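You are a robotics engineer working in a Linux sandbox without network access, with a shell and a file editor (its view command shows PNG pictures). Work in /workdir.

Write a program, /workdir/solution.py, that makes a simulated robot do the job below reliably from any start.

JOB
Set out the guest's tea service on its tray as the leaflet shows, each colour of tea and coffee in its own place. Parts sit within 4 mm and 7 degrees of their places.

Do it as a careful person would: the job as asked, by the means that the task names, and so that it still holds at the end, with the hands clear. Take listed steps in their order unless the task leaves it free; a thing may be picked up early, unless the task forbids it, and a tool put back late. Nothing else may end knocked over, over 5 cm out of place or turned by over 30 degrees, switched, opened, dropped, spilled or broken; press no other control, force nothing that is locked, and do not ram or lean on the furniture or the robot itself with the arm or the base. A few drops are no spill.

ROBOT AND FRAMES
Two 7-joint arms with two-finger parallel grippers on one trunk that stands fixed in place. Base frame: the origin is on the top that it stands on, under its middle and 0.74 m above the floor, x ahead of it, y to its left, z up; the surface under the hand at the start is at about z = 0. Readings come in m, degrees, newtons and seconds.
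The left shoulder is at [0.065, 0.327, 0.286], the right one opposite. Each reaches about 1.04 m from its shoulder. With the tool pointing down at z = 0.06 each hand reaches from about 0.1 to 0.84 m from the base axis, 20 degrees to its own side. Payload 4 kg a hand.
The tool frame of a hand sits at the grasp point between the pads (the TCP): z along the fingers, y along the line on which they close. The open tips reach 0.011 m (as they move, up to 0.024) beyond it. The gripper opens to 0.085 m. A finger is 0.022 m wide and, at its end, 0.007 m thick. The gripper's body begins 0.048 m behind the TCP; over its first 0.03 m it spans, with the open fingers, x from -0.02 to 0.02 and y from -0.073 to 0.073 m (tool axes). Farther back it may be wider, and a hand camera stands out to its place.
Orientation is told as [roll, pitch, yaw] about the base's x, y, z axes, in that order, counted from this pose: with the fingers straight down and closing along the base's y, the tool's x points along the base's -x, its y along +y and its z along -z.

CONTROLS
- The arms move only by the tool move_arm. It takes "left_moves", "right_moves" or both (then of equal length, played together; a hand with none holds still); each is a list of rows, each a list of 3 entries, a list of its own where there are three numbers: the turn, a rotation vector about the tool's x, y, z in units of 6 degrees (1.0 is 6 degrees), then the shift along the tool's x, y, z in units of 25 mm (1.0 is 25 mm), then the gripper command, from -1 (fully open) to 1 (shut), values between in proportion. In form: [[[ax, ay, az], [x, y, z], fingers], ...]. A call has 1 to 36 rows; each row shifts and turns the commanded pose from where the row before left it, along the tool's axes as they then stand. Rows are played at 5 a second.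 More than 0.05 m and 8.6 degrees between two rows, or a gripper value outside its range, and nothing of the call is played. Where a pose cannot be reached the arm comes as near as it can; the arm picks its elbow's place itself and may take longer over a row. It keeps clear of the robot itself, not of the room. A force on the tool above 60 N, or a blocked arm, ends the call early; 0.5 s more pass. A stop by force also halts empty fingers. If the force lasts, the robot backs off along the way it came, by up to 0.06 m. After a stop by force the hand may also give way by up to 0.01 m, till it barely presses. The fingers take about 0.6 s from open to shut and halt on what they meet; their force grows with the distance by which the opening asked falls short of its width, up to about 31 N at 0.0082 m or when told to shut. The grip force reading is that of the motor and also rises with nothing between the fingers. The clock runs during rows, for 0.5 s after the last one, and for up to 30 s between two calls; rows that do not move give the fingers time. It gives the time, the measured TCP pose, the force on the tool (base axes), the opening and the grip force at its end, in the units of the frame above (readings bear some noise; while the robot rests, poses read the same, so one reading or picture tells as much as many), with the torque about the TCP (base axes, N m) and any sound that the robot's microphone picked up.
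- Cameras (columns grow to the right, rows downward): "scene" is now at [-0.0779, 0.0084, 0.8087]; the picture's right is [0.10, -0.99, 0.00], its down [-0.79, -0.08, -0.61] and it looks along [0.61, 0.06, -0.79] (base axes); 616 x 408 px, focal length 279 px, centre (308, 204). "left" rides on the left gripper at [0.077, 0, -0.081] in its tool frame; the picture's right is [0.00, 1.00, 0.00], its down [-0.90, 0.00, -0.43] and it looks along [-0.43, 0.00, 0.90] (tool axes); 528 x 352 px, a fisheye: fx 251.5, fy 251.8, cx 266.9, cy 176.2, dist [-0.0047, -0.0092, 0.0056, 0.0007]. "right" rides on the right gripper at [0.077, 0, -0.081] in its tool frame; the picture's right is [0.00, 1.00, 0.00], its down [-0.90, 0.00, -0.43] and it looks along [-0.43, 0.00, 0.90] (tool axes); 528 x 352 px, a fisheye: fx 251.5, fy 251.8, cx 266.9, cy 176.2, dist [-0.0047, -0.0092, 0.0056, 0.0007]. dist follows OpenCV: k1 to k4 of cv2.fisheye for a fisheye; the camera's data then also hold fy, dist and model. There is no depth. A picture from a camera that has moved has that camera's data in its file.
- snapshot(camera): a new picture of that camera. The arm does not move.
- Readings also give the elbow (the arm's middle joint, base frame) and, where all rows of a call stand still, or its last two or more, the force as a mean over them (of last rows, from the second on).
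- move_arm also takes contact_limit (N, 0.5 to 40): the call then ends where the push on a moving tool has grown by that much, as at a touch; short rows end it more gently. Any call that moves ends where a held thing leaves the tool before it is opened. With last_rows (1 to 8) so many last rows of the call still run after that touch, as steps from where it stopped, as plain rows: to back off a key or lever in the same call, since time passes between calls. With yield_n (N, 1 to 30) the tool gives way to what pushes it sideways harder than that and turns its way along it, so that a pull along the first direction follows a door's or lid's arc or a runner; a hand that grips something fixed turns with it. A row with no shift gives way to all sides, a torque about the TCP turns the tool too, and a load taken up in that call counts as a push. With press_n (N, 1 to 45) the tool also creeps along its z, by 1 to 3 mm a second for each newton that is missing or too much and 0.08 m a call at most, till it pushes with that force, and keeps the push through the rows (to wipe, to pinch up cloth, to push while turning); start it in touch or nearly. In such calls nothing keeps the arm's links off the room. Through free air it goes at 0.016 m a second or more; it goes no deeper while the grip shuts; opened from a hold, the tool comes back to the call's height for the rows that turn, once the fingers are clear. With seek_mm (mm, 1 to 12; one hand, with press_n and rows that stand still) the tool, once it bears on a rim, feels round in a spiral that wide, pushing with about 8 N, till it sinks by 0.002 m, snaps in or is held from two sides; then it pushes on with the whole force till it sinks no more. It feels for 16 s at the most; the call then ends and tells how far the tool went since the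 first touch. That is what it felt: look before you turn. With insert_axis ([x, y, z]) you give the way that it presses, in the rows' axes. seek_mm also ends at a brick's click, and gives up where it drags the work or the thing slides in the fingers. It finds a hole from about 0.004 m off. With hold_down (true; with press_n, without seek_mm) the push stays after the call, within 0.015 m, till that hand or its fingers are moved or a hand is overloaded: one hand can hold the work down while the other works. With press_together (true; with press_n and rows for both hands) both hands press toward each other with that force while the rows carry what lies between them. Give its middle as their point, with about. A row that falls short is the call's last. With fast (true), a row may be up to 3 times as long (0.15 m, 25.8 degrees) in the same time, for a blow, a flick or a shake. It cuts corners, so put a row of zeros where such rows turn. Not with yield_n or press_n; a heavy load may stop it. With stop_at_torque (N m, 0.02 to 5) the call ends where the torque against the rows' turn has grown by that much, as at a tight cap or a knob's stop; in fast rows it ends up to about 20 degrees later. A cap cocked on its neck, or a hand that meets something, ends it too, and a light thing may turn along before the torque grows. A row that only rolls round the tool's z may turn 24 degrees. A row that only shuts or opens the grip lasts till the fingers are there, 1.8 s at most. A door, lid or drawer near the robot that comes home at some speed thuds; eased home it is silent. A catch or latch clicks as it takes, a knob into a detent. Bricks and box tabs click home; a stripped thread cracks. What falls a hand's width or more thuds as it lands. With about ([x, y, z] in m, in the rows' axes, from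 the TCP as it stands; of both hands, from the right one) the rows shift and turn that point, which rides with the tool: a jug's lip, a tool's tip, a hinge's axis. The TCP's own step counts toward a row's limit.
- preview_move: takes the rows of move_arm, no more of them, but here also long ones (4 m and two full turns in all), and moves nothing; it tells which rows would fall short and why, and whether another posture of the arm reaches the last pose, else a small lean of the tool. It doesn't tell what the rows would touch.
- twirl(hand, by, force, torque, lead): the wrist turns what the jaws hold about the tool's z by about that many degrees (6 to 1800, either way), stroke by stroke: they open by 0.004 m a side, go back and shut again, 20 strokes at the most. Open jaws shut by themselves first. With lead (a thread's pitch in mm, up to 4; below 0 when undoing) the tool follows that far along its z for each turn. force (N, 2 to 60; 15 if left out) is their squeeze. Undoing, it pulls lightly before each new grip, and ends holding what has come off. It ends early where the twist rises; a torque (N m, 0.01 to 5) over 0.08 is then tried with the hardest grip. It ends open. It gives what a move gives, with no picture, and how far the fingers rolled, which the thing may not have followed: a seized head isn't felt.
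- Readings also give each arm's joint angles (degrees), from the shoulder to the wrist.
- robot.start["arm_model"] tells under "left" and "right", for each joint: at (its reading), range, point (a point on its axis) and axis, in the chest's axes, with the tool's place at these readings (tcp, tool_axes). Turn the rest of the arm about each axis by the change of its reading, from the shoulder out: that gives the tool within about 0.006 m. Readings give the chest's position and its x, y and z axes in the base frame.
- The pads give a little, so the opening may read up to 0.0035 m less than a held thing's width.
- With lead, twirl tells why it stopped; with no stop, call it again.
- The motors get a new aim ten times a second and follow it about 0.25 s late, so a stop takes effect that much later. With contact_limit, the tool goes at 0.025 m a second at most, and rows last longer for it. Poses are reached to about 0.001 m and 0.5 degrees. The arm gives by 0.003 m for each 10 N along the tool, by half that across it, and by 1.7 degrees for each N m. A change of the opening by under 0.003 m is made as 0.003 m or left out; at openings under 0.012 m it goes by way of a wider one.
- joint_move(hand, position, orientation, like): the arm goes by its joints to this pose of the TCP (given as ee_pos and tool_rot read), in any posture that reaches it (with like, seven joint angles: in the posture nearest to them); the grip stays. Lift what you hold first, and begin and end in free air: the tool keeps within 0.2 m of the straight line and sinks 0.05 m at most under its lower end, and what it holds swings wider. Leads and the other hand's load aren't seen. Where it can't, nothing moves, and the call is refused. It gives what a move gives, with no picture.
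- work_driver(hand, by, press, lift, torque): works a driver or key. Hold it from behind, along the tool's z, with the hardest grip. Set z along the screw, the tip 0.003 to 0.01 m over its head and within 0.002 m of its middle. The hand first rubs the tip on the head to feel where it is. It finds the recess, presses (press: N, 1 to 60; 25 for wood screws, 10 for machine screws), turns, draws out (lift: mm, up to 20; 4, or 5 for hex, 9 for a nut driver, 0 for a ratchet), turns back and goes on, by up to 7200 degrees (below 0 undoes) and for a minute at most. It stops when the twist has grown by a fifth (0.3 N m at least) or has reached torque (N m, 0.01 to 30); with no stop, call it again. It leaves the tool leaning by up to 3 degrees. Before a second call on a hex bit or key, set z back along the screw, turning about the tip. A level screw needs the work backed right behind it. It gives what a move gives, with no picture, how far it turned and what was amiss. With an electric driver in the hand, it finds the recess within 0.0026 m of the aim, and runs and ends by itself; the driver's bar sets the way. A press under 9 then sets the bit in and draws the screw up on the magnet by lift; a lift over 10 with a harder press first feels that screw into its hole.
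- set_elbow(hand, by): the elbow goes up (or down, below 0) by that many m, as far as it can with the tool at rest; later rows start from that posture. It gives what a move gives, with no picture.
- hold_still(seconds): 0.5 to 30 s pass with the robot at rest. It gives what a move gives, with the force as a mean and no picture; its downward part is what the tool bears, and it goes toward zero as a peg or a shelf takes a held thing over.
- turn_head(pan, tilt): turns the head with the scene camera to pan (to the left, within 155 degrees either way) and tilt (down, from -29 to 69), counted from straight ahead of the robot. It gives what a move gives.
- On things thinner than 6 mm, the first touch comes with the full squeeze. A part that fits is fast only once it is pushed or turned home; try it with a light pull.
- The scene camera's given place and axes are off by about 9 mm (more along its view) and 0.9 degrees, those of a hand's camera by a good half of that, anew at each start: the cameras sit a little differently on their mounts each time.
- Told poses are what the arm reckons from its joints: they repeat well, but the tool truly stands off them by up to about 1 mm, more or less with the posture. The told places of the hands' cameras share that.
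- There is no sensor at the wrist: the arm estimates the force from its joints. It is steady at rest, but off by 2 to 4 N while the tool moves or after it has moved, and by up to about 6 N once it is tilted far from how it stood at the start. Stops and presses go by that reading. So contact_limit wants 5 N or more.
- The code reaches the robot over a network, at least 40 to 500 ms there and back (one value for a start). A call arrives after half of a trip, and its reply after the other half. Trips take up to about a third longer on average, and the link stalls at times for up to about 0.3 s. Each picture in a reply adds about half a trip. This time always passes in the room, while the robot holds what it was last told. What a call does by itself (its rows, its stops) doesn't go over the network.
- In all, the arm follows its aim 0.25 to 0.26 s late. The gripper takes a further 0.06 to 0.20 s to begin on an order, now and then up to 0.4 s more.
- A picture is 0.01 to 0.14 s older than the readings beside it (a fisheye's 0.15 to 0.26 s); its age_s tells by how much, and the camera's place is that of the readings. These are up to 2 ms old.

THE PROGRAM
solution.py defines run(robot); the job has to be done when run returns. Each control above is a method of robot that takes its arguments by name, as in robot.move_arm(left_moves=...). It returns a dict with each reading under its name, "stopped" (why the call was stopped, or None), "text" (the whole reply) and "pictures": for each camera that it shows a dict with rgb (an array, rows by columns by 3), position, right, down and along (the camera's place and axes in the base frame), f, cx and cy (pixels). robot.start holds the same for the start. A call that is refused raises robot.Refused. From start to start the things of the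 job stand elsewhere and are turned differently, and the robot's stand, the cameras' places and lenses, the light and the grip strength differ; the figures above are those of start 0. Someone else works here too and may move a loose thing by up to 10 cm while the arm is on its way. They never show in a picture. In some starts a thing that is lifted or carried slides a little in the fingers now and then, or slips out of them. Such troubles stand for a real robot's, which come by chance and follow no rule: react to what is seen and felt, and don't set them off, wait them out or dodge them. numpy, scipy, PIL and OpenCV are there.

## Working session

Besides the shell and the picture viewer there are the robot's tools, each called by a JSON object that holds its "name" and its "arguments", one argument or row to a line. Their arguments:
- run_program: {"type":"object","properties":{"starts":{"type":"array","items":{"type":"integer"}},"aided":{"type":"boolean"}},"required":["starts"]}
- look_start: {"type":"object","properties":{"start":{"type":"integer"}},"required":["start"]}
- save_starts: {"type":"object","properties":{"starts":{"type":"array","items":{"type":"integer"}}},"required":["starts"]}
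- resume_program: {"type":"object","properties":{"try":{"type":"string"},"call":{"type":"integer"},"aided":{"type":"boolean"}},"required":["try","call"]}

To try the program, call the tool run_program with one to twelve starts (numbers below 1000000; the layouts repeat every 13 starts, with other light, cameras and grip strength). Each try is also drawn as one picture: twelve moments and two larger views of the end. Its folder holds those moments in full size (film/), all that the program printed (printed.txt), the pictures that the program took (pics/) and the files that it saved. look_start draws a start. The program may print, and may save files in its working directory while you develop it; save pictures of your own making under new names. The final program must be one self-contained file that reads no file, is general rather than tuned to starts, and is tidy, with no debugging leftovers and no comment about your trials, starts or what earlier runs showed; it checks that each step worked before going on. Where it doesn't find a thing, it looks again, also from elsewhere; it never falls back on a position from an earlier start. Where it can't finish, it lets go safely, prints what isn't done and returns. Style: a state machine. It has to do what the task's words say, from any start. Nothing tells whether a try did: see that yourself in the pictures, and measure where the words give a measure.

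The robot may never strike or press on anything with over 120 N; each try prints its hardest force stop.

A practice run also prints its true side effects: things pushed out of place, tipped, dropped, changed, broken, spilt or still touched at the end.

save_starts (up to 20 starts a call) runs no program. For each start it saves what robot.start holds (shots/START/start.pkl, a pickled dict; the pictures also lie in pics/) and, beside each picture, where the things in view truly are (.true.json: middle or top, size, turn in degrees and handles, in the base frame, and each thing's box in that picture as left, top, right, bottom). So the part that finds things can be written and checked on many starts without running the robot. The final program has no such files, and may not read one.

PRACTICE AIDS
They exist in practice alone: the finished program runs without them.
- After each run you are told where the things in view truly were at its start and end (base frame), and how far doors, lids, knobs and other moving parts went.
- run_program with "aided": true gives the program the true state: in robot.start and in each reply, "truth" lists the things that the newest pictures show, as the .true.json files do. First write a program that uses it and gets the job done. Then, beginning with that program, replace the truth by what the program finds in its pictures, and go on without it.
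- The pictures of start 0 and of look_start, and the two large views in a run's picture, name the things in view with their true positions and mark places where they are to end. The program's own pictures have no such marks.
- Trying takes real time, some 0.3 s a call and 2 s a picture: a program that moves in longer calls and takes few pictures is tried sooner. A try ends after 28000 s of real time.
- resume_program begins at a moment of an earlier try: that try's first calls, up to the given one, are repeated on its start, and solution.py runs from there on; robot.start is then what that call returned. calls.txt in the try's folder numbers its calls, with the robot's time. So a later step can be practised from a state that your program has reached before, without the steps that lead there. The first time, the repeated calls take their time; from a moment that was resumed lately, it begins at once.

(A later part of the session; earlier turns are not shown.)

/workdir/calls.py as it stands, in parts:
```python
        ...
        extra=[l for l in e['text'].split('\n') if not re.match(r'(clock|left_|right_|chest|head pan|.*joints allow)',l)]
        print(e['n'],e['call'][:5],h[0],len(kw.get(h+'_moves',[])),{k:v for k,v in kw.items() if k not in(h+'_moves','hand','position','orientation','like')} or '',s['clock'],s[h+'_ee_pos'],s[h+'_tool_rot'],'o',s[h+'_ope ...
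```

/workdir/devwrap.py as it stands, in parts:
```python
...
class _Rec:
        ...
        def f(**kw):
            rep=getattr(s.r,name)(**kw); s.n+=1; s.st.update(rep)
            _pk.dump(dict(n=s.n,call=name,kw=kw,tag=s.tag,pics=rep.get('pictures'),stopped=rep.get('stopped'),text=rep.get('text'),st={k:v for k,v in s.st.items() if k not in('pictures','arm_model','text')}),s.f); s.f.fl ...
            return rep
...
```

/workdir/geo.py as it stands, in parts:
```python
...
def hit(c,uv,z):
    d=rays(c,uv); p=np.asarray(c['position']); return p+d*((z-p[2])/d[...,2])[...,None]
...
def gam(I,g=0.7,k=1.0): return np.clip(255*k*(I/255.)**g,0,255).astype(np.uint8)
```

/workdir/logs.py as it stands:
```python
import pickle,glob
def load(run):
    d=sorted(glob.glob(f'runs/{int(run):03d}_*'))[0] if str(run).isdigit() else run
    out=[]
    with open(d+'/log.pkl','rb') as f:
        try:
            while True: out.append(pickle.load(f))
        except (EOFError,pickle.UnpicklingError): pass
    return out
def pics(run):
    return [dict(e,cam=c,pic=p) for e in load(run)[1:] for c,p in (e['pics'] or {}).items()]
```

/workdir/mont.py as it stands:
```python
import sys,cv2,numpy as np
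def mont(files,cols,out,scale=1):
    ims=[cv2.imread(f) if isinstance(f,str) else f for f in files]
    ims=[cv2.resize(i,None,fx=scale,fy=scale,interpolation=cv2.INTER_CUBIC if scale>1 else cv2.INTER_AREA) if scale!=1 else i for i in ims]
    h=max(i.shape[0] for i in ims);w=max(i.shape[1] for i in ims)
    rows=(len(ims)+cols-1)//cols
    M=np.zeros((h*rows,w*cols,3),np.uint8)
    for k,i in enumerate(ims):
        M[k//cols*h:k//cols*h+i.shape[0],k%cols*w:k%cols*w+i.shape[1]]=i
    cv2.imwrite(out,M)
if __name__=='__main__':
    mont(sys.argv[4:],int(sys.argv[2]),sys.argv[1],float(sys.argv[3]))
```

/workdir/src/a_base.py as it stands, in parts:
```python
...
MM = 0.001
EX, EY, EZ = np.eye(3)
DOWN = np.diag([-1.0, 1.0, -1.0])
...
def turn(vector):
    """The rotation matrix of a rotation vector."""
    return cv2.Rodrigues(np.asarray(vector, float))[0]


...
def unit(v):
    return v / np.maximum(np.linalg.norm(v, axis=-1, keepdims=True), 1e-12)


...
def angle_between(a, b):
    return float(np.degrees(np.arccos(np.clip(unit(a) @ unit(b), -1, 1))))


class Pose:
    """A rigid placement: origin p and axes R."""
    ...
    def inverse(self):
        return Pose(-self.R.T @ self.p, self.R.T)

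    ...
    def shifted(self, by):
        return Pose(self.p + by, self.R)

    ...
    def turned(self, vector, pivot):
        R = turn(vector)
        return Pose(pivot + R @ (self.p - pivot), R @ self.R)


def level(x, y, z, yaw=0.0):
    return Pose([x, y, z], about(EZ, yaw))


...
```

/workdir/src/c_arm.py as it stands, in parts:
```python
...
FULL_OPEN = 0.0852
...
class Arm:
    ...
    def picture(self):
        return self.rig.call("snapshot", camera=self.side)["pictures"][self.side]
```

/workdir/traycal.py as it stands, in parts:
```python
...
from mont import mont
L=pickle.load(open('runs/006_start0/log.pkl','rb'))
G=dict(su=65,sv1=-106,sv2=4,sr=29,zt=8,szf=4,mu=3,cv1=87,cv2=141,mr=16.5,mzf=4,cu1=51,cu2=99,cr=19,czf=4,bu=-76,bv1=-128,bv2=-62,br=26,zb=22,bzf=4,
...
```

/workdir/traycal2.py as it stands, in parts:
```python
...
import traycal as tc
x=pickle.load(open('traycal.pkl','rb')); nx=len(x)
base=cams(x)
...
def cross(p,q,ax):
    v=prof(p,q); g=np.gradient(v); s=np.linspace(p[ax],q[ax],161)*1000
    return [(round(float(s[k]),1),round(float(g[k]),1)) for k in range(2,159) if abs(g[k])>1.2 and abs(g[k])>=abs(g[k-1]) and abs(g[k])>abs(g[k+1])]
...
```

View /workdir/v/a.png

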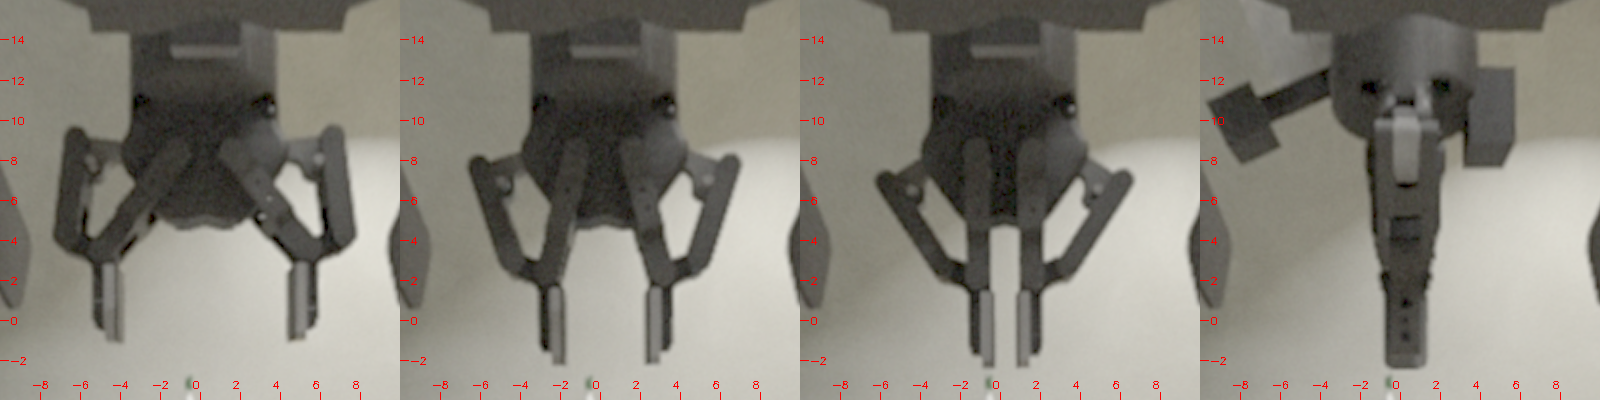

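```bash
cd /workdir
cat > src/b_shapes.py <<'E'

# --------------------------------------------------------------------------- shapes (given in mm)

def strokes(corners, spacing):
    """Points and tangents along the lines between pairs of corners."""
    points, tangents = [], []
    for a, b in corners:
        a, b = np.array(a, float) * MM, np.array(b, float) * MM
        count = max(1, int(np.linalg.norm(b - a) / spacing + 0.37))
        points.append(a + (b - a) * ((np.arange(count) + 0.5) / count)[:, None])
        tangents.append(np.tile(unit(b - a), (count, 1)))
    return np.vstack(points), np.vstack(tangents)


def circle(radius, z, spacing, centre=(0, 0)):
    """Points and tangents around a level circle."""
    count = max(8, int(2 * np.pi * radius * MM / spacing))
    angles = np.arange(count) * 2 * np.pi / count
    out = np.c_[np.cos(angles), np.sin(angles), np.zeros(count)]
    return (out * radius + [*centre, z]) * MM, np.cross(EZ, out)


class Block:
    """A box between two corners."""

    def __init__(self, low, high):
        self.middle = (np.array(low) + high) / 2 * MM
        self.half = (np.array(high) - low) / 2 * MM
        corners = list(itertools.product(*zip(low, high)))
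        self.lines = strokes([(corners[i], corners[i | bit]) for i in range(8) for bit in (1, 2, 4) if not i & bit],
                             5 * MM)

    def distance(self, points):
        d = np.abs(points - self.middle) - self.half
        return np.linalg.norm(np.maximum(d, 0), axis=-1) + np.minimum(d.max(axis=-1), 0)

    def edges(self, eye):
        return self.lines


class Lathe:
    """A solid of revolution: a profile of (radius, height) from axis to axis, and the rings that show as edges."""

    def __init__(self, profile, rings, walls):
        profile = np.array(profile, float)
        self.start, self.step = profile[:-1] * MM, np.diff(profile, axis=0) * MM
        rings = [circle(*(profile[r] if isinstance(r, int) else r), 4.5 * MM) for r in rings]
        self.rings = [np.vstack(part) for part in zip(*rings)]
        self.walls = strokes([(profile[i], profile[i + 1]) for i in walls], 4 * MM) if walls else None

    def distance(self, points):
        r, z = np.hypot(points[..., 0], points[..., 1])[..., None], points[..., 2:]
        a, b = r - self.start[:, 0], z - self.start[:, 1]
        dr, dz = self.step.T
        s = np.clip((a * dr + b * dz) / (dr * dr + dz * dz), 0, 1)
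        size = np.sqrt(((a - s * dr) ** 2 + (b - s * dz) ** 2).min(axis=-1))
        crossings = ((b >= 0) != (b >= dz)) & ((b * dr - a * dz) * dz > 0)
        return np.where(crossings.sum(axis=-1) % 2, -size, size)

    def edges(self, eye):
        if self.walls is None:
            return self.rings
        (r, z), (dr, dz) = self.walls[0].T, self.walls[1].T
        cosine = (r + dr / dz * (eye[2] - z)) / max(np.hypot(eye[0], eye[1]), 1e-6)
        points, tangents = [self.rings[0]], [self.rings[1]]
        for side in (-1, 1):
            angle = np.arctan2(eye[1], eye[0]) + side * np.arccos(np.clip(cosine, -1, 1))
            c, s, real = np.cos(angle), np.sin(angle), np.abs(cosine) < 0.95
            points.append(np.c_[r * c, r * s, z][real])
            tangents.append(np.c_[dr * c, dr * s, dz][real])
        return np.vstack(points), np.vstack(tangents)


class Tube:
    """A bent rod."""

    def __init__(self, path, radius):
        self.points, self.tangents = strokes(zip(path[:-1], path[1:]), 2.5 * MM)
        self.radius = radius * MM

    def distance(self, points):
        return np.linalg.norm(points[..., None, :] - self.points, axis=-1).min(axis=-1) - self.radius

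    def edges(self, eye):
        side = unit(np.cross(self.tangents, eye - self.points)) * self.radius
        return np.vstack([self.points + side, self.points - side]), np.vstack([self.tangents] * 2)


class Solid:
    """A union of blocks, lathes and tubes in one frame."""

    def __init__(self, *pieces):
        self.pieces = pieces
        self.skin = self.edges(np.array([1.0, 0.0, 1.0]))[0]
        self.middle = (self.skin.min(axis=0) + self.skin.max(axis=0)) / 2
        self.reach = np.linalg.norm(self.skin - self.middle, axis=1).max()

    def distance(self, points):
        return np.min([piece.distance(points) for piece in self.pieces], axis=0)

    def edges(self, eye):
        return [np.vstack(part) for part in zip(*(piece.edges(eye) for piece in self.pieces))]

    def hides(self, points, eye, slack=0.5 * MM):
        """Which of the points lie behind the solid, seen from eye."""
        ray = unit(eye - points)
        along = ((self.middle - points) * ray).sum(axis=1)
        miss = np.linalg.norm(points + along[:, None] * ray - self.middle, axis=1)
        hidden = np.zeros(len(points), bool)
        live = np.flatnonzero(miss < self.reach)
        depth = np.maximum(along - self.reach, 1.2 * MM)
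        for _ in range(14):
            if not live.size:
                break
            gap = self.distance(points[live] + depth[live, None] * ray[live])
            hidden[live] = gap < -slack
            depth[live] += np.maximum(gap + 1.2 * MM, 0.3 * depth[live].clip(max=8 * MM))
            live = live[(gap >= -slack) & (depth[live] < along[live] + self.reach)]
        return hidden

    def outline(self, eye):
        """Points and tangents of the edges that can be seen from eye."""
        points, tangents = self.edges(eye)
        seen = ~self.hides(points, eye)
        return points[seen], tangents[seen]

E
cat > src/d_vision.py <<'E'

# --------------------------------------------------------------------------- pictures

def tip_reach(opening):
    """How far the finger tips reach beyond the TCP."""
    return float(np.interp(opening, np.array([12, 25, 40, 60, 85.2]) * MM, [24.5, 24.0, 22.4, 18.8, 11.1])) * MM


def finger_slabs(opening):
    """Convex pieces of the gripper, each as its corners in the tool's frame."""
    tip, half = tip_reach(opening) / MM, opening / 2 / MM
    elbow = 64 + 0.22 * half
    slabs = [(11, [(half, tip), (half + 7.5, tip), (half + 7.5, tip - 6), (half, tip - 6)]),
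             (11, [(half, tip - 6), (half + 13.5, tip - 6), (half + 13.5, tip - 38), (half, tip - 38)]),
             (19, [(half, tip - 38), (half + 13.5, tip - 38), (half + 27, tip - 45), (elbow, tip - 92),
                   (elbow, -88), (5, -88)]),
             (20, [(0, -47), (22, -47), (42, -80), (0, -80)])]
    return [np.array([(x, side * y, z) for x in (-width, width) for y, z in outline]) * MM
            for width, outline in slabs for side in (-1, 1)]


class View:
    """A picture with its camera; mount corrects the camera's told place and axes."""

    def __init__(self, picture, mount=np.zeros(6), tool=None, opening=FULL_OPEN):
        self.picture, self.tool, self.opening = picture, tool, opening
        self.rgb = np.asarray(picture["rgb"], np.float32)
        self.focal = np.array([picture["f"], picture.get("fy", picture["f"])])
        self.centre = np.array([picture["cx"], picture["cy"]])
        self.dist = picture["dist"] if picture.get("model") == "fisheye" else None
        self.correct(mount)
        red, green, blue = np.moveaxis(cv2.GaussianBlur(self.rgb, (0, 0), 0.7), 2, 0)
        self.tones = np.dstack([(red + green + blue) / 3, 1.4 * (red - green), 1.2 * (blue - (red + green) / 2)])
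        dx, dy = (cv2.Sobel(self.tones, cv2.CV_32F, *order) / 8 for order in ((1, 0), (0, 1)))
        energy = (dx * dx + dy * dy).sum(axis=2)
        self.grain = float(np.sqrt(np.median(energy[60:260, 120:400])))
        floor = (1.5 * self.grain + 0.015 * self.tones[..., 0]) ** 2
        flow = np.dstack([(dx * dx - dy * dy).sum(axis=2), 2 * (dx * dy).sum(axis=2)])
        self.flow = cv2.GaussianBlur(flow / (energy + floor)[..., None], (0, 0), 0.8)

    def correct(self, mount):
        told = np.array([self.picture[k] for k in ("right", "down", "along")], float)
        self.eye = np.asarray(self.picture["position"], float) + mount[:3] @ told
        self.axes = turn(mount[3:]) @ told
        height, width = self.rgb.shape[:2]
        blocked = np.ones((height, width), np.uint8)
        blocked[4:-4, 4:-4] = 0
        if self.dist is not None:
            rows, columns = np.ogrid[:height, :width]
            blocked[np.hypot(columns - self.centre[0], rows - self.centre[1]) > self.focal[0]] = 1
        if self.tool is not None:
            fingers = np.zeros_like(blocked)
            for slab in finger_slabs(self.opening):
                cv2.fillConvexPoly(fingers, cv2.convexHull(self.project(self.tool(slab)).round().astype(np.int32)), 1)
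            size = 9 if np.any(mount) else 37
            blocked |= cv2.dilate(fingers, np.ones((size, size), np.uint8))
        self.blocked = blocked.astype(bool)

    def project(self, points):
        local = (np.asarray(points) - self.eye) @ self.axes.T
        if self.dist is None:
            return self.centre + self.focal * local[..., :2] / np.maximum(local[..., 2:], 1e-3)
        side = np.maximum(np.hypot(local[..., 0], local[..., 1]), 1e-12)
        angle = np.arctan2(side, local[..., 2]).clip(max=1.4)
        bent = angle * np.polyval([*self.dist[::-1], 1.0], angle * angle)
        return self.centre + self.focal * local[..., :2] * (bent / side)[..., None]

    def cells(self, pixels):
        """Row and column of each pixel, kept inside the picture."""
        height, width = self.blocked.shape
        return ((pixels[..., 1] + 0.5).astype(int).clip(0, height - 1),
                (pixels[..., 0] + 0.5).astype(int).clip(0, width - 1))

    def sees(self, points):
        return ~self.blocked[self.cells(self.project(points))]

    def trace(self, points, tangents):
        """Where edge points show, their normals there, and the pixels they move across per metre of shift."""
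        pixels = self.project(points)
        slopes = (self.project(points[:, None] + 1e-5 * np.eye(3)) - pixels[:, None]) / 1e-5
        normals = unit(np.einsum("nk,nki->ni", tangents, slopes))[:, ::-1] * [1, -1]
        return pixels, normals, np.einsum("nki,ni->nk", slopes, normals)

    def nearest_edges(self, pixels, normals, span, darker=None):
        """The offset along each normal to the best edge within span pixels, and whether there is one.

        With darker (a sign for each point), only edges count that get darker on that side."""
        steps = np.arange(-span - 1.5, span + 1.6, 0.5)
        grid = (pixels[:, None] + normals[:, None] * steps[:, None]).astype(np.float32)
        tones = cv2.remap(self.tones, grid[..., 0], grid[..., 1], cv2.INTER_CUBIC)
        change = tones[:, :-2] - tones[:, 2:]
        strength = np.linalg.norm(change, axis=2) if darker is None else change[..., 0] * darker[:, None]
        before, here, after = strength[:, :-2], strength[:, 1:-1], strength[:, 2:]
        steps, grid = steps[2:-2], grid[:, 2:-2]
        cells = self.cells(grid)
        doubled = np.c_[normals[:, 0] ** 2 - normals[:, 1] ** 2, 2 * normals[:, 0] * normals[:, 1]]
        aligned = (self.flow[cells] * doubled[:, None]).sum(axis=2)
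        merit = (np.sqrt(here.clip(0)) * (here >= before) * (here > after) * (aligned > 0.25) * ~self.blocked[cells]
                 * np.exp(-0.8 * (steps / span) ** 2))
        best, rows = merit.argmax(axis=1), np.arange(len(pixels))
        a, b, c = before[rows, best], here[rows, best], after[rows, best]
        return steps[best] + 0.25 * (a - c) / np.minimum(a - 2 * b + c, -1e-6), merit[rows, best] > 0

E
cat > shapefit.py <<'E'
import pickle,sys
src=''.join(open('src/'+f).read() for f in('a_base.py','b_shapes.py','c_arm.py','d_vision.py')); exec(src)
from logs import pics
from mont import mont
from geo import gam
cal=pickle.load(open('traycal.pkl','rb')); M={'left':cal[:6],'right':cal[6:12]}
def mk(e):
    h=e['cam']; s=e['st']; return View(e['pic'],M[h],Pose(s[h+'_ee_pos'],Rotation.from_euler('xyz',s[h+'_tool_rot'],degrees=True).as_matrix()@DOWN),s[h+'_opening'])
V6=[mk(e) for e in pickle.load(open('runs/006_start0/log.pkl','rb'))]; V9=[mk(e) for e in pics(9)]
def dimfit(build,d0,places,fixed=(),spans=(5,4,3,2,2,1.5,1.5),sd=3):
    # places: list of (x,y,z,yaw,views)
    names=[k for k in d0 if k not in fixed]; nv=sum(len(p[4]) for p in places)
    x=np.r_[[d0[k] for k in names],np.zeros(3*len(places)+2*nv)]; x0=x.copy(); n=len(names)
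    def parts(x):
        S=build(**{**d0,**dict(zip(names,x))}); j=n+3*len(places)
        for i,p in enumerate(places):
            a=x[n+3*i:][:3]
            for v in p[4]:
                yield S,level(p[0]+(a[0]+x[j])*MM,p[1]+(a[1]+x[j+1])*MM,p[2],p[3]+a[2]),v; j+=2
    for sp in spans:
        obs=[]
        for S,P,v in parts(x):
            eye=P.inverse(v.eye); p,t=S.edges(eye); vis=~S.hides(p,eye); px,nn,g=v.trace(P(p),t@P.R.T)
            off,ok=v.nearest_edges(px,nn,sp); obs.append((P(p),g,off,ok&vis))
        r=np.concatenate([o[2][o[3]] for o in obs]); J=[]
        for k in range(len(x)):
            y=x.copy(); y[k]+=1e-4; col=[]
            for (S,P,v),(p,g,off,ok) in zip(parts(y),obs):
                q=P(S.edges(P.inverse(v.eye))[0]); col.append(((q-p)*g).sum(1)[ok]/1e-4 if len(q)==len(p) else np.zeros(ok.sum()))
            J.append(np.concatenate(col))
        J=np.array(J).T; W=np.r_[np.full(n,.3/sd),np.full(3*len(places),.02),np.full(2*nv,1.5)]; dx=np.zeros(len(x))
        for _ in range(5):
            w=1/(1+((r-J@dx)/(sp/4))**2); dx=np.linalg.solve((J.T*w)@J+np.diag(W**2),(J.T*w)@r-W**2*(x-x0))
        x+=dx
    print({k:round(float(a),1) for k,a in zip(names,x)},x[n:n+3*len(places)].round(1),'med',np.median(abs(r)).round(2))
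    I=[]
    for S,P,v in parts(x):
        p,t=S.outline(P.inverse(v.eye)); px=v.project(P(p)); c=(px.min(0)+px.max(0))/2; h=(px.max(0)-px.min(0)).max()*.6; s=150/h
        im=cv2.warpAffine(gam(v.picture['rgb'][:,:,::-1]),np.array([[s,0,150-c[0]*s],[0,s,150-c[1]*s]]),(300,300),flags=cv2.INTER_CUBIC)
        for q in (px-c)*s+150: cv2.circle(im,tuple(int(round(a)) for a in q),1,(0,0,255),-1)
        I.append(im)
    return I
def near(P,V,d=.3,ang=45): return [v for v in V if np.linalg.norm(v.eye-P)<d and angle_between(P-v.eye,v.axes[2])<ang and v.sees(np.array(P))]
E
cat > t.py <<'E'
exec(open('shapefit.py').read())
cap=lambda R,t,r0,r1,z1,r2,H:Solid(Lathe([(0,0),(R,0),(R,t),(r0,t),(r1,z1),(r2,H),(0,H)],[2,4,5],[3,4]))
I=dimfit(cap,dict(R=18,t=1,r0=15,r1=13,z1=21,r2=6,H=28),[(.613,.291,.009,0,[V9[3],V9[7],V9[8]]),(.613,.363,.009,0,[V9[4],V9[5],V6[20],V6[23]])],('t','H'))
A=[I[0],I[1],I[4]]
from geo import hit
v=V9[5]; print(hit(dict(v.picture,position=v.eye,right=v.axes[0],down=v.axes[1],along=v.axes[2]),[267,176],.035))
sau=lambda R,H,r1,z1,z0:Solid(Lathe([(0,0),(28,0),(28,5),(R,H-3),(R,H),(r1,z1),(r1-.5,z0),(0,z0)],[4,5],[]))
I=dimfit(sau,dict(R=52,H=20,r1=19,z1=9,z0=6),[(.449,-.299,.009,0,[V6[i] for i in(31,32,29,30,28)]),(.575,-.292,.009,0,[V6[i] for i in(32,33,34,35,28,29,36)])],('z0',))
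A+=[I[1],I[-1]]
def cup(R,H,w,r0,r1,z1,hx,ha,hb,hr): return Solid(Lathe([(0,0),(r0,0),(r1,z1),(R,H),(R-w,H),(r1-w,z1),(r0-w,4),(0,4)],[1,3,4],[1,2]),Tube([(27,0,hb),(hx-5,0,hb),(hx,0,hb-6),(hx,0,ha+6),(hx-5,0,ha),(25,0,ha)],hr))
I=dimfit(cup,dict(R=28.5,H=56,w=3,r0=20,r1=25,z1=10,hx=43,ha=18,hb=46,hr=3),[(.694+.0085*.848,-.305+.0085*.53,.009,-148,[V6[i] for i in(33,34,28,29)]),(.6714,-.1965,.009,93,[V6[i] for i in(33,35,36,28,29)])],('H',))
A+=[I[0],I[1],I[4],I[5],I[6]]
bot=lambda R,z1,r2,z2,rc,zc,la,lb:Solid(Lathe([(0,0),(R,0),(R,z1),(r2,z2),(r2,zc),(rc,zc),(rc,132),(0,132)],[1,5,6,(R,la),(R,lb)],[1,2,5]))
I=dimfit(bot,dict(R=25,z1=92,r2=12,z2=113,rc=14,zc=118,la=30,lb=68),[(.419,-.179,.009,0,[V6[i] for i in(36,37,30,29,25)]),(.518,-.172,.009,0,[V6[i] for i in(36,32,28,29,30)])],())
A+=[I[0],I[1],I[2],I[5],I[7]]
mont(A,5,'v/a.png')
E
time python3 t.py
```

```text
{'R': 18.0, 'r0': 14.8, 'r1': 13.4, 'z1': 22.8, 'r2': 7.3} [-1.4  2.8  0.   0.6  0.2 -0. ] med 0.31
[0.60988793 0.44006384 0.035     ]
{'R': 52.4, 'H': 21.0, 'r1': 19.8, 'z1': 9.9} [ 0.9  1.4  0.   0.5  1.3 -0. ] med 0.18
{'R': 29.5, 'w': 3.3, 'r0': 18.1, 'r1': 23.3, 'z1': 9.2, 'hx': 42.5, 'ha': 20.0, 'hb': 48.8, 'hr': 1.9} [ 1.3  0.1 -0.9  1.9  1.1  0.3] med 0.26
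{'R': 25.3, 'z1': 85.1, 'r2': 12.1, 'z2': 113.1, 'rc': 14.5, 'zc': 119.0, 'la': 32.5, 'lb': 73.2} [0.6 2.  0.  1.  1.5 0. ] med 0.34
real	0m5.665s
user	0m6.759s
sys	0m0.701s
```

View /workdir/v/a.png

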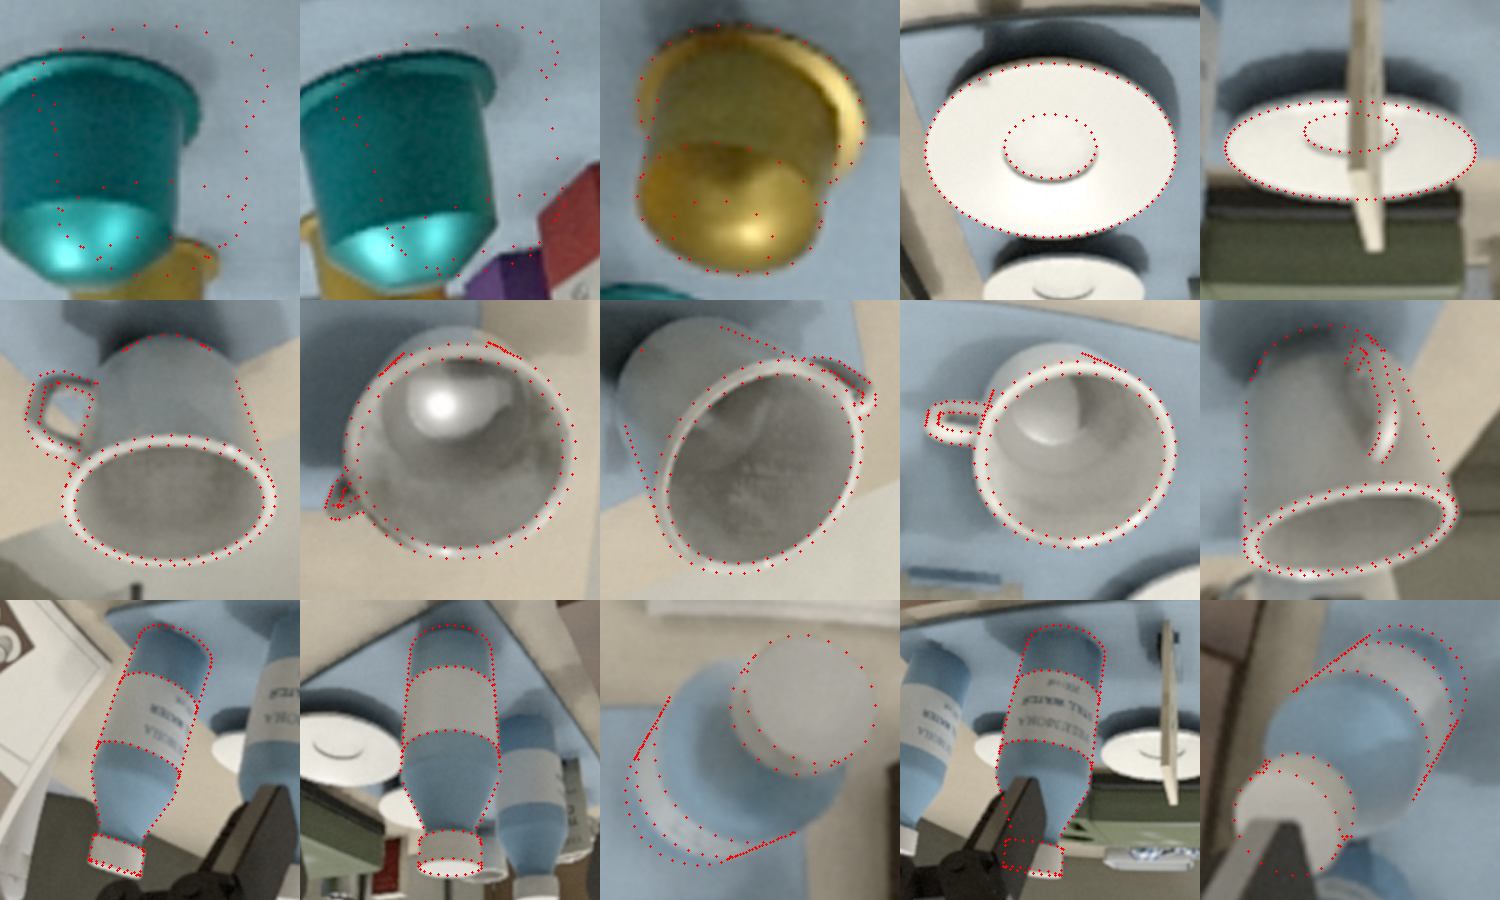

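```bash
cd /workdir; cat >> src/d_vision.py <<'E'

def visible_outline(solid, pose, view, others=()):
    """The solid's edges that neither it, nor the fingers, nor the others (pairs of solid and pose) hide."""
    points, tangents = solid.outline(pose.inverse(view.eye))
    points, tangents = pose(points), tangents @ pose.R.T
    seen = view.sees(points)
    for other, place in others:
        inverse = place.inverse
        seen[seen] = ~other.hides(inverse(points[seen]), inverse(view.eye), slack=-1 * MM)
    return points[seen], tangents[seen]


def agreement(solid, pose, view, shifts, most=70, flow=None):
    """For each shift of the pose: the summed agreement of outline and picture, and how much of the outline shows."""
    points, tangents = solid.outline(pose.inverse(view.eye))
    pick = np.linspace(0, len(points) - 1, min(most, len(points))).astype(int)
    points, tangents = pose(points[pick]), tangents[pick] @ pose.R.T
    _, normals, _ = view.trace(points, tangents)
    doubled = np.c_[normals[:, 0] ** 2 - normals[:, 1] ** 2, 2 * normals[:, 0] * normals[:, 1]]
    cells = view.cells(view.project(points + shifts[:, None]))
    seen = ~view.blocked[cells]
    fits = ((view.flow if flow is None else flow)[cells] * doubled).sum(axis=2)
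    return (fits * seen).mean(axis=1), seen.mean(axis=1)


def grid(half_x, half_y, step, heights=(0.0,)):
    xs, ys = (np.arange(-int(half / step), int(half / step) + 1) * step for half in (half_x, half_y))
    return np.array(list(itertools.product(xs, ys, heights)))


def robust_solve(J, offsets, scale, stiffness, drift, weights=1.0):
    """The step that best explains the offsets (pixels), held back toward where the unknowns began."""
    step = np.zeros(J.shape[1])
    for _ in range(5):
        w = weights / (1 + ((offsets - J @ step) / scale) ** 2)
        step = np.linalg.solve((J.T * w) @ J + np.diag(stiffness), (J.T * w) @ offsets - stiffness * drift)
    return step


@dataclass
class Fit:
    pose: Pose
    support: float
    count: int


def align(solid, pose, views, slack, spans=(4, 2.5, 1.5, 1.5), others=(), axes=np.eye(3), pivot=None, focus=None):
    """Moves the solid until its outline lies on the pictures' edges.

    slack tells how freely it may shift along (mm) and turn about (degrees) the given axes, through pivot.
    With focus, edges near that point count most."""
    slack = np.maximum(np.r_[np.array(slack[:3]) * MM, np.radians(slack[3:])], 1e-7)
    pivot = pose(solid.middle) if pivot is None else pivot
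    drift, support, count = np.zeros(6), 0.0, 0
    for span in spans:
        rows, offsets, weights, count = [], [], [], 0
        for view in views:
            points, tangents = visible_outline(solid, pose, view, others)
            if len(points) < 5:
                continue
            pixels, normals, slopes = view.trace(points, tangents)
            offset, found = view.nearest_edges(pixels, normals, span, solid.two_toned)
            rows.append(np.c_[slopes @ axes, np.cross(points - pivot, slopes) @ axes][found])
            offsets.append(offset[found])
            distance = np.linalg.norm(points[found] - focus, axis=1) if focus is not None else 0 * offset[found]
            weights.append(1 / (1 + (distance / 0.07) ** 2))
            count += len(points)
        if not rows or sum(map(len, rows)) < 8:
            return Fit(pose, 0.0, count)
        J, offsets = np.vstack(rows), np.concatenate(offsets)
        step = robust_solve(J, offsets, max(0.5, span / 3), 1 / slack ** 2, drift, np.concatenate(weights))
        support = float((np.abs(offsets - J @ step) < 1.0).sum() / count)
        pose = pose.turned(axes @ step[3:], pivot).shifted(axes @ step[:3])
        pivot, drift = pivot + axes @ step[:3], drift + step
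    return Fit(pose, support, count)


def calibrate(views, tray, others=()):
    """Finds how a hand camera sits on its mount, and the tray's pose, from pictures of the tray."""
    mount = np.zeros(6)
    stiffness = 1 / np.r_[[8 * MM] * 3, [0.015] * 3, 1.0, 1.0, 1.0] ** 2
    for span in (12, 12, 9, 7, 5, 3, 2, 1.5, 1.5):
        rows, offsets, count = [], [], 0
        for view in views:
            points, tangents = visible_outline(TRAY, tray, view, others)
            if len(points) < 5:
                continue
            pixels, normals, slopes = view.trace(points, tangents)
            offset, found = view.nearest_edges(pixels, normals, span, True)
            rows.append(np.c_[-slopes @ view.axes.T, -np.cross(points - view.eye, slopes) @ view.axes.T * -1,
                              slopes[:, :2], np.cross(points - tray.p, slopes)[:, 2]][found])
            offsets.append(offset[found])
            count += len(points)
        if count < 100:
            return mount, Fit(tray, 0.0, count)
        J, offsets = np.vstack(rows), np.concatenate(offsets)
        J[:, 3:6] *= -1 * -1
        step = robust_solve(J * np.r_[1, 1, 1, -1, -1, -1, 1, 1, 1], offsets, max(0.5, span / 4), stiffness,
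                            np.r_[mount, 0, 0, 0])
        mount = mount + step[:6]
        tray = tray.turned(step[8] * EZ, tray.p).shifted([*step[6:8], 0])
        for view in views:
            view.correct(mount)
    return mount, Fit(tray, 0.0, count)

E
python3 - <<'E'
s=open('src/d_vision.py').read()
a=s.index("            rows.append(np.c_[-slopes @ view.axes.T"); 
s=s[:a]+'''            rows.append(np.c_[-slopes @ view.axes.T, -np.cross(points - view.eye, slopes) @ view.axes.T,
                              slopes[:, :2], np.cross(points - tray.p, slopes)[:, 2]][found])
            offsets.append(offset[found])
            count += len(points)
        if count < 100:
            return mount, Fit(tray, 0.0, count)
        J, offsets = np.vstack(rows), np.concatenate(offsets)
        step = robust_solve(J, offsets, max(0.5, span / 4), stiffness, np.r_[mount, 0, 0, 0])
        mount = mount + step[:6]
        tray = tray.turned(step[8] * EZ, tray.p).shifted([*step[6:8], 0])
        for view in views:
            view.correct(mount)
    return mount, Fit(tray, float((np.abs(offsets - J @ step) < 1.0).sum() / count), count)

'''
s=s.replace("self.axes = turn(mount[3:]) @ told","self.axes = turn(-mount[3:]) @ told")
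s=s.replace("span, darker=None):","span, two_toned=False):").replace("With darker (a sign for each point), only edges count that get darker on that side.","With two_toned, only edges count that get darker along the normal.")
s=s.replace("np.linalg.norm(change, axis=2) if darker is None else change[..., 0] * darker[:, None]","change[..., 0] if two_toned else np.linalg.norm(change, axis=2)")
s=s.replace("[:, ::-1] * [1, -1]","[:, ::-1] * [-1, 1]")
open('src/d_vision.py','w').write(s)
s=open('src/b_shapes.py').read()
s=s.replace('''in one frame."""

    def __init__(self, *pieces)''','''in one frame."""

    two_toned = False

    def __init__(self, *pieces)''')
s+='''
# The tray's frame: origin under its middle, x toward the guest (the saucers' side), y toward the tea box's side.
FLOOR, FRONT_DECK, REAR_DECK, BOX_TOP = 9.0, 15.0, 27.0, 34.0
BOX = (-71.0, 108.0)
CARD_SLOT = (-80.0, 10.0)
SAUCER_POCKETS = [(66.0, -108.0), (66.0, 2.0)]
BOTTLE_POCKETS = [(-75.0, -128.0), (-75.0, -62.0)]
CAPSULE_ROWS = {"milk pot": 4.0, "teal capsule": 52.0, "gold capsule": 100.0}
CAPSULE_COLUMNS = (86.0, 139.0)


class Tray(Solid):
    """The tray. Its outline runs so that, seen from above, the darker side of each edge is on the right."""

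    two_toned = True

    def __init__(self):
        x, y = BOX
        walls = [Block((x + a, y + b, 0), (x + c, y + d, BOX_TOP)) for a, b, c, d in
                 [(-52, -52, -45, 52), (45, -52, 52, 52), (-52, -52, 52, -45), (-52, 45, 52, 52)]]
        super().__init__(Block((-130, -170, 0), (130, 170, FLOOR)), Block((-19, -170, 0), (130, 170, FRONT_DECK)),
                         Block((-130, -170, 0), (-19, 51, REAR_DECK)), *walls)
        pockets = [(centre, 29.0, FRONT_DECK) for centre in SAUCER_POCKETS]
        pockets += [(centre, 25.9, REAR_DECK) for centre in BOTTLE_POCKETS]
        pockets += [((row, column), 16.2 if name == "milk pot" else 19.2, FRONT_DECK)
                    for name, row in CAPSULE_ROWS.items() for column in CAPSULE_COLUMNS]
        self.rims = [np.vstack(part) for part in zip(*(circle(r, z, 5 * MM, centre) for centre, r, z in pockets))]
        u, v = CARD_SLOT
        self.slot = strokes([((u + 2.6 * s, v + 28 * s, REAR_DECK), (u + 2.6 * s, v - 28 * s, REAR_DECK)) for s in (-1, 1)]
                            + [((u - s, v + 31 * s, REAR_DECK), (u + s, v + 31 * s, REAR_DECK)) for s in (-1, 1)], 4 * MM)
        self.borders = strokes([((130, 165, FRONT_DECK), (130, -165, FRONT_DECK)),
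                                ((125, -170, FRONT_DECK), (-12, -170, FRONT_DECK)),
                                ((-25, -170, REAR_DECK), (-125, -170, REAR_DECK)),
                                ((-130, -165, REAR_DECK), (-130, 45, REAR_DECK)),
                                ((-12, 170, FRONT_DECK), (125, 170, FRONT_DECK))], 10 * MM)
        corners = [np.array([x + a, y + b, BOX_TOP]) for a, b in ((45, 45), (45, -45), (-45, -45), (-45, 45))]
        self.lips = strokes([(a + (b - a) * s, a + (b - a) * (s + 0.36))
                             for a, b in zip(corners, corners[1:] + corners[:1]) for s in (0.08, 0.56)], 4 * MM)

    def outline(self, eye):
        def facing(edge):
            return (unit(eye - edge[0]) * np.cross(edge[1], EZ)).sum(axis=1)

        floors = (np.c_[self.rims[0][:, :2], np.full(len(self.rims[0]), FLOOR * MM)], self.rims[1])
        chosen = [(self.rims, facing(self.rims) > 0.05), (floors, facing(self.rims) < -0.15),
                  (self.slot, slice(None)), (self.borders, facing(self.borders) > 0.03),
                  (self.lips, facing(self.lips) > 0.12)]
        points, tangents = (np.vstack([edge[k][keep] for edge, keep in chosen]) for k in (0, 1))
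        seen = points[:, 2] > (BOX_TOP - 1) * MM
        seen[~seen] = ~Solid(*self.pieces[3:]).hides(points[~seen], eye, slack=0.0)
        return points[seen], tangents[seen]


TRAY = Tray()

'''
s=s.replace("        pockets = [(centre, 29.0","        self.box = Solid(*walls)\n        pockets = [(centre, 29.0").replace("Solid(*self.pieces[3:]).hides","self.box.hides")
open('src/b_shapes.py','w').write(s)
E
cat > t.py <<'E'
exec(open('shapefit.py').read())
import time
for V in ([V9[i] for i in(0,1,2)],[V6[i] for i in(25,26,27)]):
    for v in V: v.correct(np.zeros(6))
    t=time.time(); m,f=calibrate(V,level(.535,.06,0,1)); print((m*1000).round(1),f.pose.p,f.pose.yaw,f.support,f.count,time.time()-t)
    for v in V:
        g=align(TRAY,f.pose,[v],(9,9,0,0,0,5)); print('  ',((g.pose.p-f.pose.p)*1000).round(2),round(g.pose.yaw,2),round(g.support,2),g.count)
import json
for S in (0,1,2,4,5,6,8,9,10,11,12):
    st=pickle.load(open(f'shots/{S}/start.pkl','rb')); T=json.load(open(f'shots/{S}/pics/000_left.true.json'))['things'][0]['centre']
    v=View(st['pictures']['scene']); t=time.time()
    sh=grid(.14,.5,.007); best=[]
    for yaw in range(-20,21,4):
        a,n=agreement(TRAY,level(.53,.2,0,yaw),v,sh,120); k=a.argmax(); best.append((a[k],yaw,*(sh[k][:2]+[.53,.2]),np.sort(a[np.linalg.norm(sh-sh[k],axis=1)>.04])[-1]))
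    b=max(best); f=align(TRAY,level(b[2],b[3],0,b[1]),[v],(20,20,0,0,0,9))
    print(S,np.round(b,3),(f.pose.p-T)[:2].round(3),round(f.pose.yaw,1),round(f.support,2),round(time.time()-t,1))
E
python3 t.py
```

```text
[-0.2 -0.8  7.8  3.6 -4.1  0.1] [0.52953764 0.06506086 0.        ] -0.07985237291892476 0.9622641509433962 1007 0.17390894889831543
   [ 0.08 -0.05  0.  ] -0.04 0.96 337
   [-0.11 -0.05  0.  ] -0.13 0.95 346
   [ 0.08  0.1  -0.  ] -0.06 0.97 324
[ 2.9  1.8 -5.3  6.8 -3.9 -0.2] [0.5299363  0.06665703 0.        ] 0.1569622335295594 0.9755351681957186 981 0.15732145309448242
   [ 0.01 -0.06  0.  ] 0.13 0.98 328
   [ 0.03  0.08 -0.  ] 0.17 0.97 332
   [-0.04 -0.03 -0.  ] 0.17 0.98 321
0 [0.708 0.    0.53  0.067 0.314] [0.001 0.001] -0.0 0.94 1.1
1 [0.675 0.    0.523 0.375 0.316] [-0.005  0.009] 0.1 0.96 1.1
2 [0.683 0.    0.551 0.312 0.311] [ 0.022 -0.005] -0.1 0.96 0.9
4 [0.662 0.    0.516 0.319 0.329] [-0.016  0.003] 0.0 0.94 0.8
5 [0.664 0.    0.53  0.312 0.312] [ 0.003 -0.002] 0.4 0.96 0.8
6 [0.649 0.    0.53  0.473 0.305] [-0.     0.011] -0.7 0.95 0.8
8 [0.625 0.    0.509 0.466 0.325] [-0.016  0.014] 1.8 0.94 0.8
9 [0.591 0.    0.523 0.48  0.307] [-0.004  0.017] -1.2 0.88 0.8
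10 [0.635 0.    0.537 0.438 0.328] [ 0.011 -0.029] -0.0 0.94 0.9
11 [ 0.648  0.     0.537 -0.038  0.259] [ 0.005 -0.003] -0.9 0.96 0.9
12 [0.672 0.    0.537 0.375 0.318] [0.005 0.011] -0.2 0.96 0.8
```

```bash
cd /workdir
python3 - <<'E'
s=open('shapefit.py').read()
s=s.replace("cal=pickle.load(open('traycal.pkl','rb')); M={'left':cal[:6],'right':cal[6:12]}","M={'left':np.array([-0.2,-0.8,7.8,3.6,-4.1,0.1])*MM,'right':np.array([2.9,1.8,-5.3,6.8,-3.9,-0.2])*MM}")
open('shapefit.py','w').write(s)
E
cat > t.py <<'E'
exec(open('shapefit.py').read())
def find(S,x,y,z,V):
    sh=grid(.04,.04,.0015); a=sum(agreement(S,level(x,y,z),v,sh)[0] for v in V); k=a.argmax(); print('found',sh[k]+[x,y,z],a[k]/len(V)); return (x+sh[k,0],y+sh[k,1],z,0,V)
cap=lambda R,t,r0,r1,z1,r2,H:Solid(Lathe([(0,0),(R,0),(R,t),(r0,t),(r1,z1),(r2,H),(0,H)],[2,4,5],[3,4]))
d=dict(R=18,t=1,r0=14.8,r1=13,z1=21,r2=6,H=28)
I=dimfit(cap,d,[find(cap(**d),.613,.291,.009,[V9[3],V9[7],V9[8]]),(.613,.363,.009,0,[V9[4],V9[5],V6[20],V6[23]])],('t',))
A=[I[0],I[1],I[2],I[3],I[4]]
milk=lambda r0,r1,R,H,t,ra,rb:Solid(Lathe([(0,0),(r0,0),(r1,H-t),(R,H-t),(R,H),(0,H)],[1,4,(ra,H),(rb,H)],[1]))
d=dict(r0=15,r1=17,R=19,H=27,t=1,ra=16.5,rb=14)
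I=dimfit(milk,d,[find(milk(**d),.613,.435,.009,[V9[4],V9[5],V6[23],V6[24]])],('t',))
A+=I
sau=lambda R,H,r1,z1,z0:Solid(Lathe([(0,0),(28,0),(28,5),(R,H-3),(R,H),(r1,z1),(r1-.5,z0),(0,z0)],[4,5],[]))
I=dimfit(sau,dict(R=52,H=20,r1=19,z1=9,z0=6),[(.449,-.299,.009,0,[V6[i] for i in(31,32,29,30,28)]),(.575,-.292,.009,0,[V6[i] for i in(32,33,34,35,28,29,36)])],('z0',))
def div(L,H,t,w,n): return Solid(Block((-L,-t,0),(-w,t,H)),Block((w,-t,0),(L,t,H)),Block((-w,-t,0),(w,t,n)))
I=dimfit(div,dict(L=48.4,H=32,t=1.5,w=2.2,n=16),[(.42,.323,.009,90,[V6[i] for i in(16,17)])],())
A+=I[1:]
def cup(R,H,w,r0,r1,z1,hx,ha,hb,hr): return Solid(Lathe([(0,0),(r0,0),(r1,z1),(R,H),(R-w,H),(r1-w,z1),(r0-w,4),(0,4)],[1,3,4],[1,2]),Tube([(27,0,hb),(hx-5,0,hb),(hx,0,hb-6),(hx,0,ha+6),(hx-5,0,ha),(25,0,ha)],hr))
I=dimfit(cup,dict(R=28.5,H=56,w=3,r0=18,r1=24,z1=10,hx=43,ha=19,hb=47,hr=3),[(.694+.0085*.848,-.305+.0085*.53,.009,-148,[V6[i] for i in(33,34,28,29)]),(.6714,-.1965,.009,93,[V6[i] for i in(33,35,36,28,29)])],('hr',))
mont(A,5,'v/a.png')
E
time python3 t.py
```

```text
found [0.6205 0.3015 0.009 ] 0.6682044086993529
{'R': 18.1, 'r0': 14.9, 'r1': 13.4, 'z1': 22.8, 'r2': 5.7, 'H': 28.9} [ 0.2 -1.7 -0.   0.6 -0.1  0. ] med 0.2
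found [0.6235 0.4575 0.009 ] 0.67507746532885
{'r0': 13.2, 'r1': 16.3, 'R': 18.6, 'H': 25.5, 'ra': 16.5, 'rb': 13.8} [ 0.8 -1.   0. ] med 0.19
{'R': 52.5, 'H': 20.2, 'r1': 19.9, 'z1': 9.0} [ 0.8  0.8  0.   0.5  1.2 -0. ] med 0.18
{'L': 48.9, 'H': 32.6, 't': 1.4, 'w': 2.0, 'n': 13.4} [1.5 0.6 0.1] med 0.16
{'R': 29.4, 'H': 56.3, 'w': 3.4, 'r0': 17.5, 'r1': 22.9, 'z1': 8.8, 'hx': 41.2, 'ha': 22.5, 'hb': 46.5} [ 0.8  1.  -0.2  1.4  2.1  0.5] med 0.25
real	0m3.697s
user	0m4.199s
sys	0m0.540s
```

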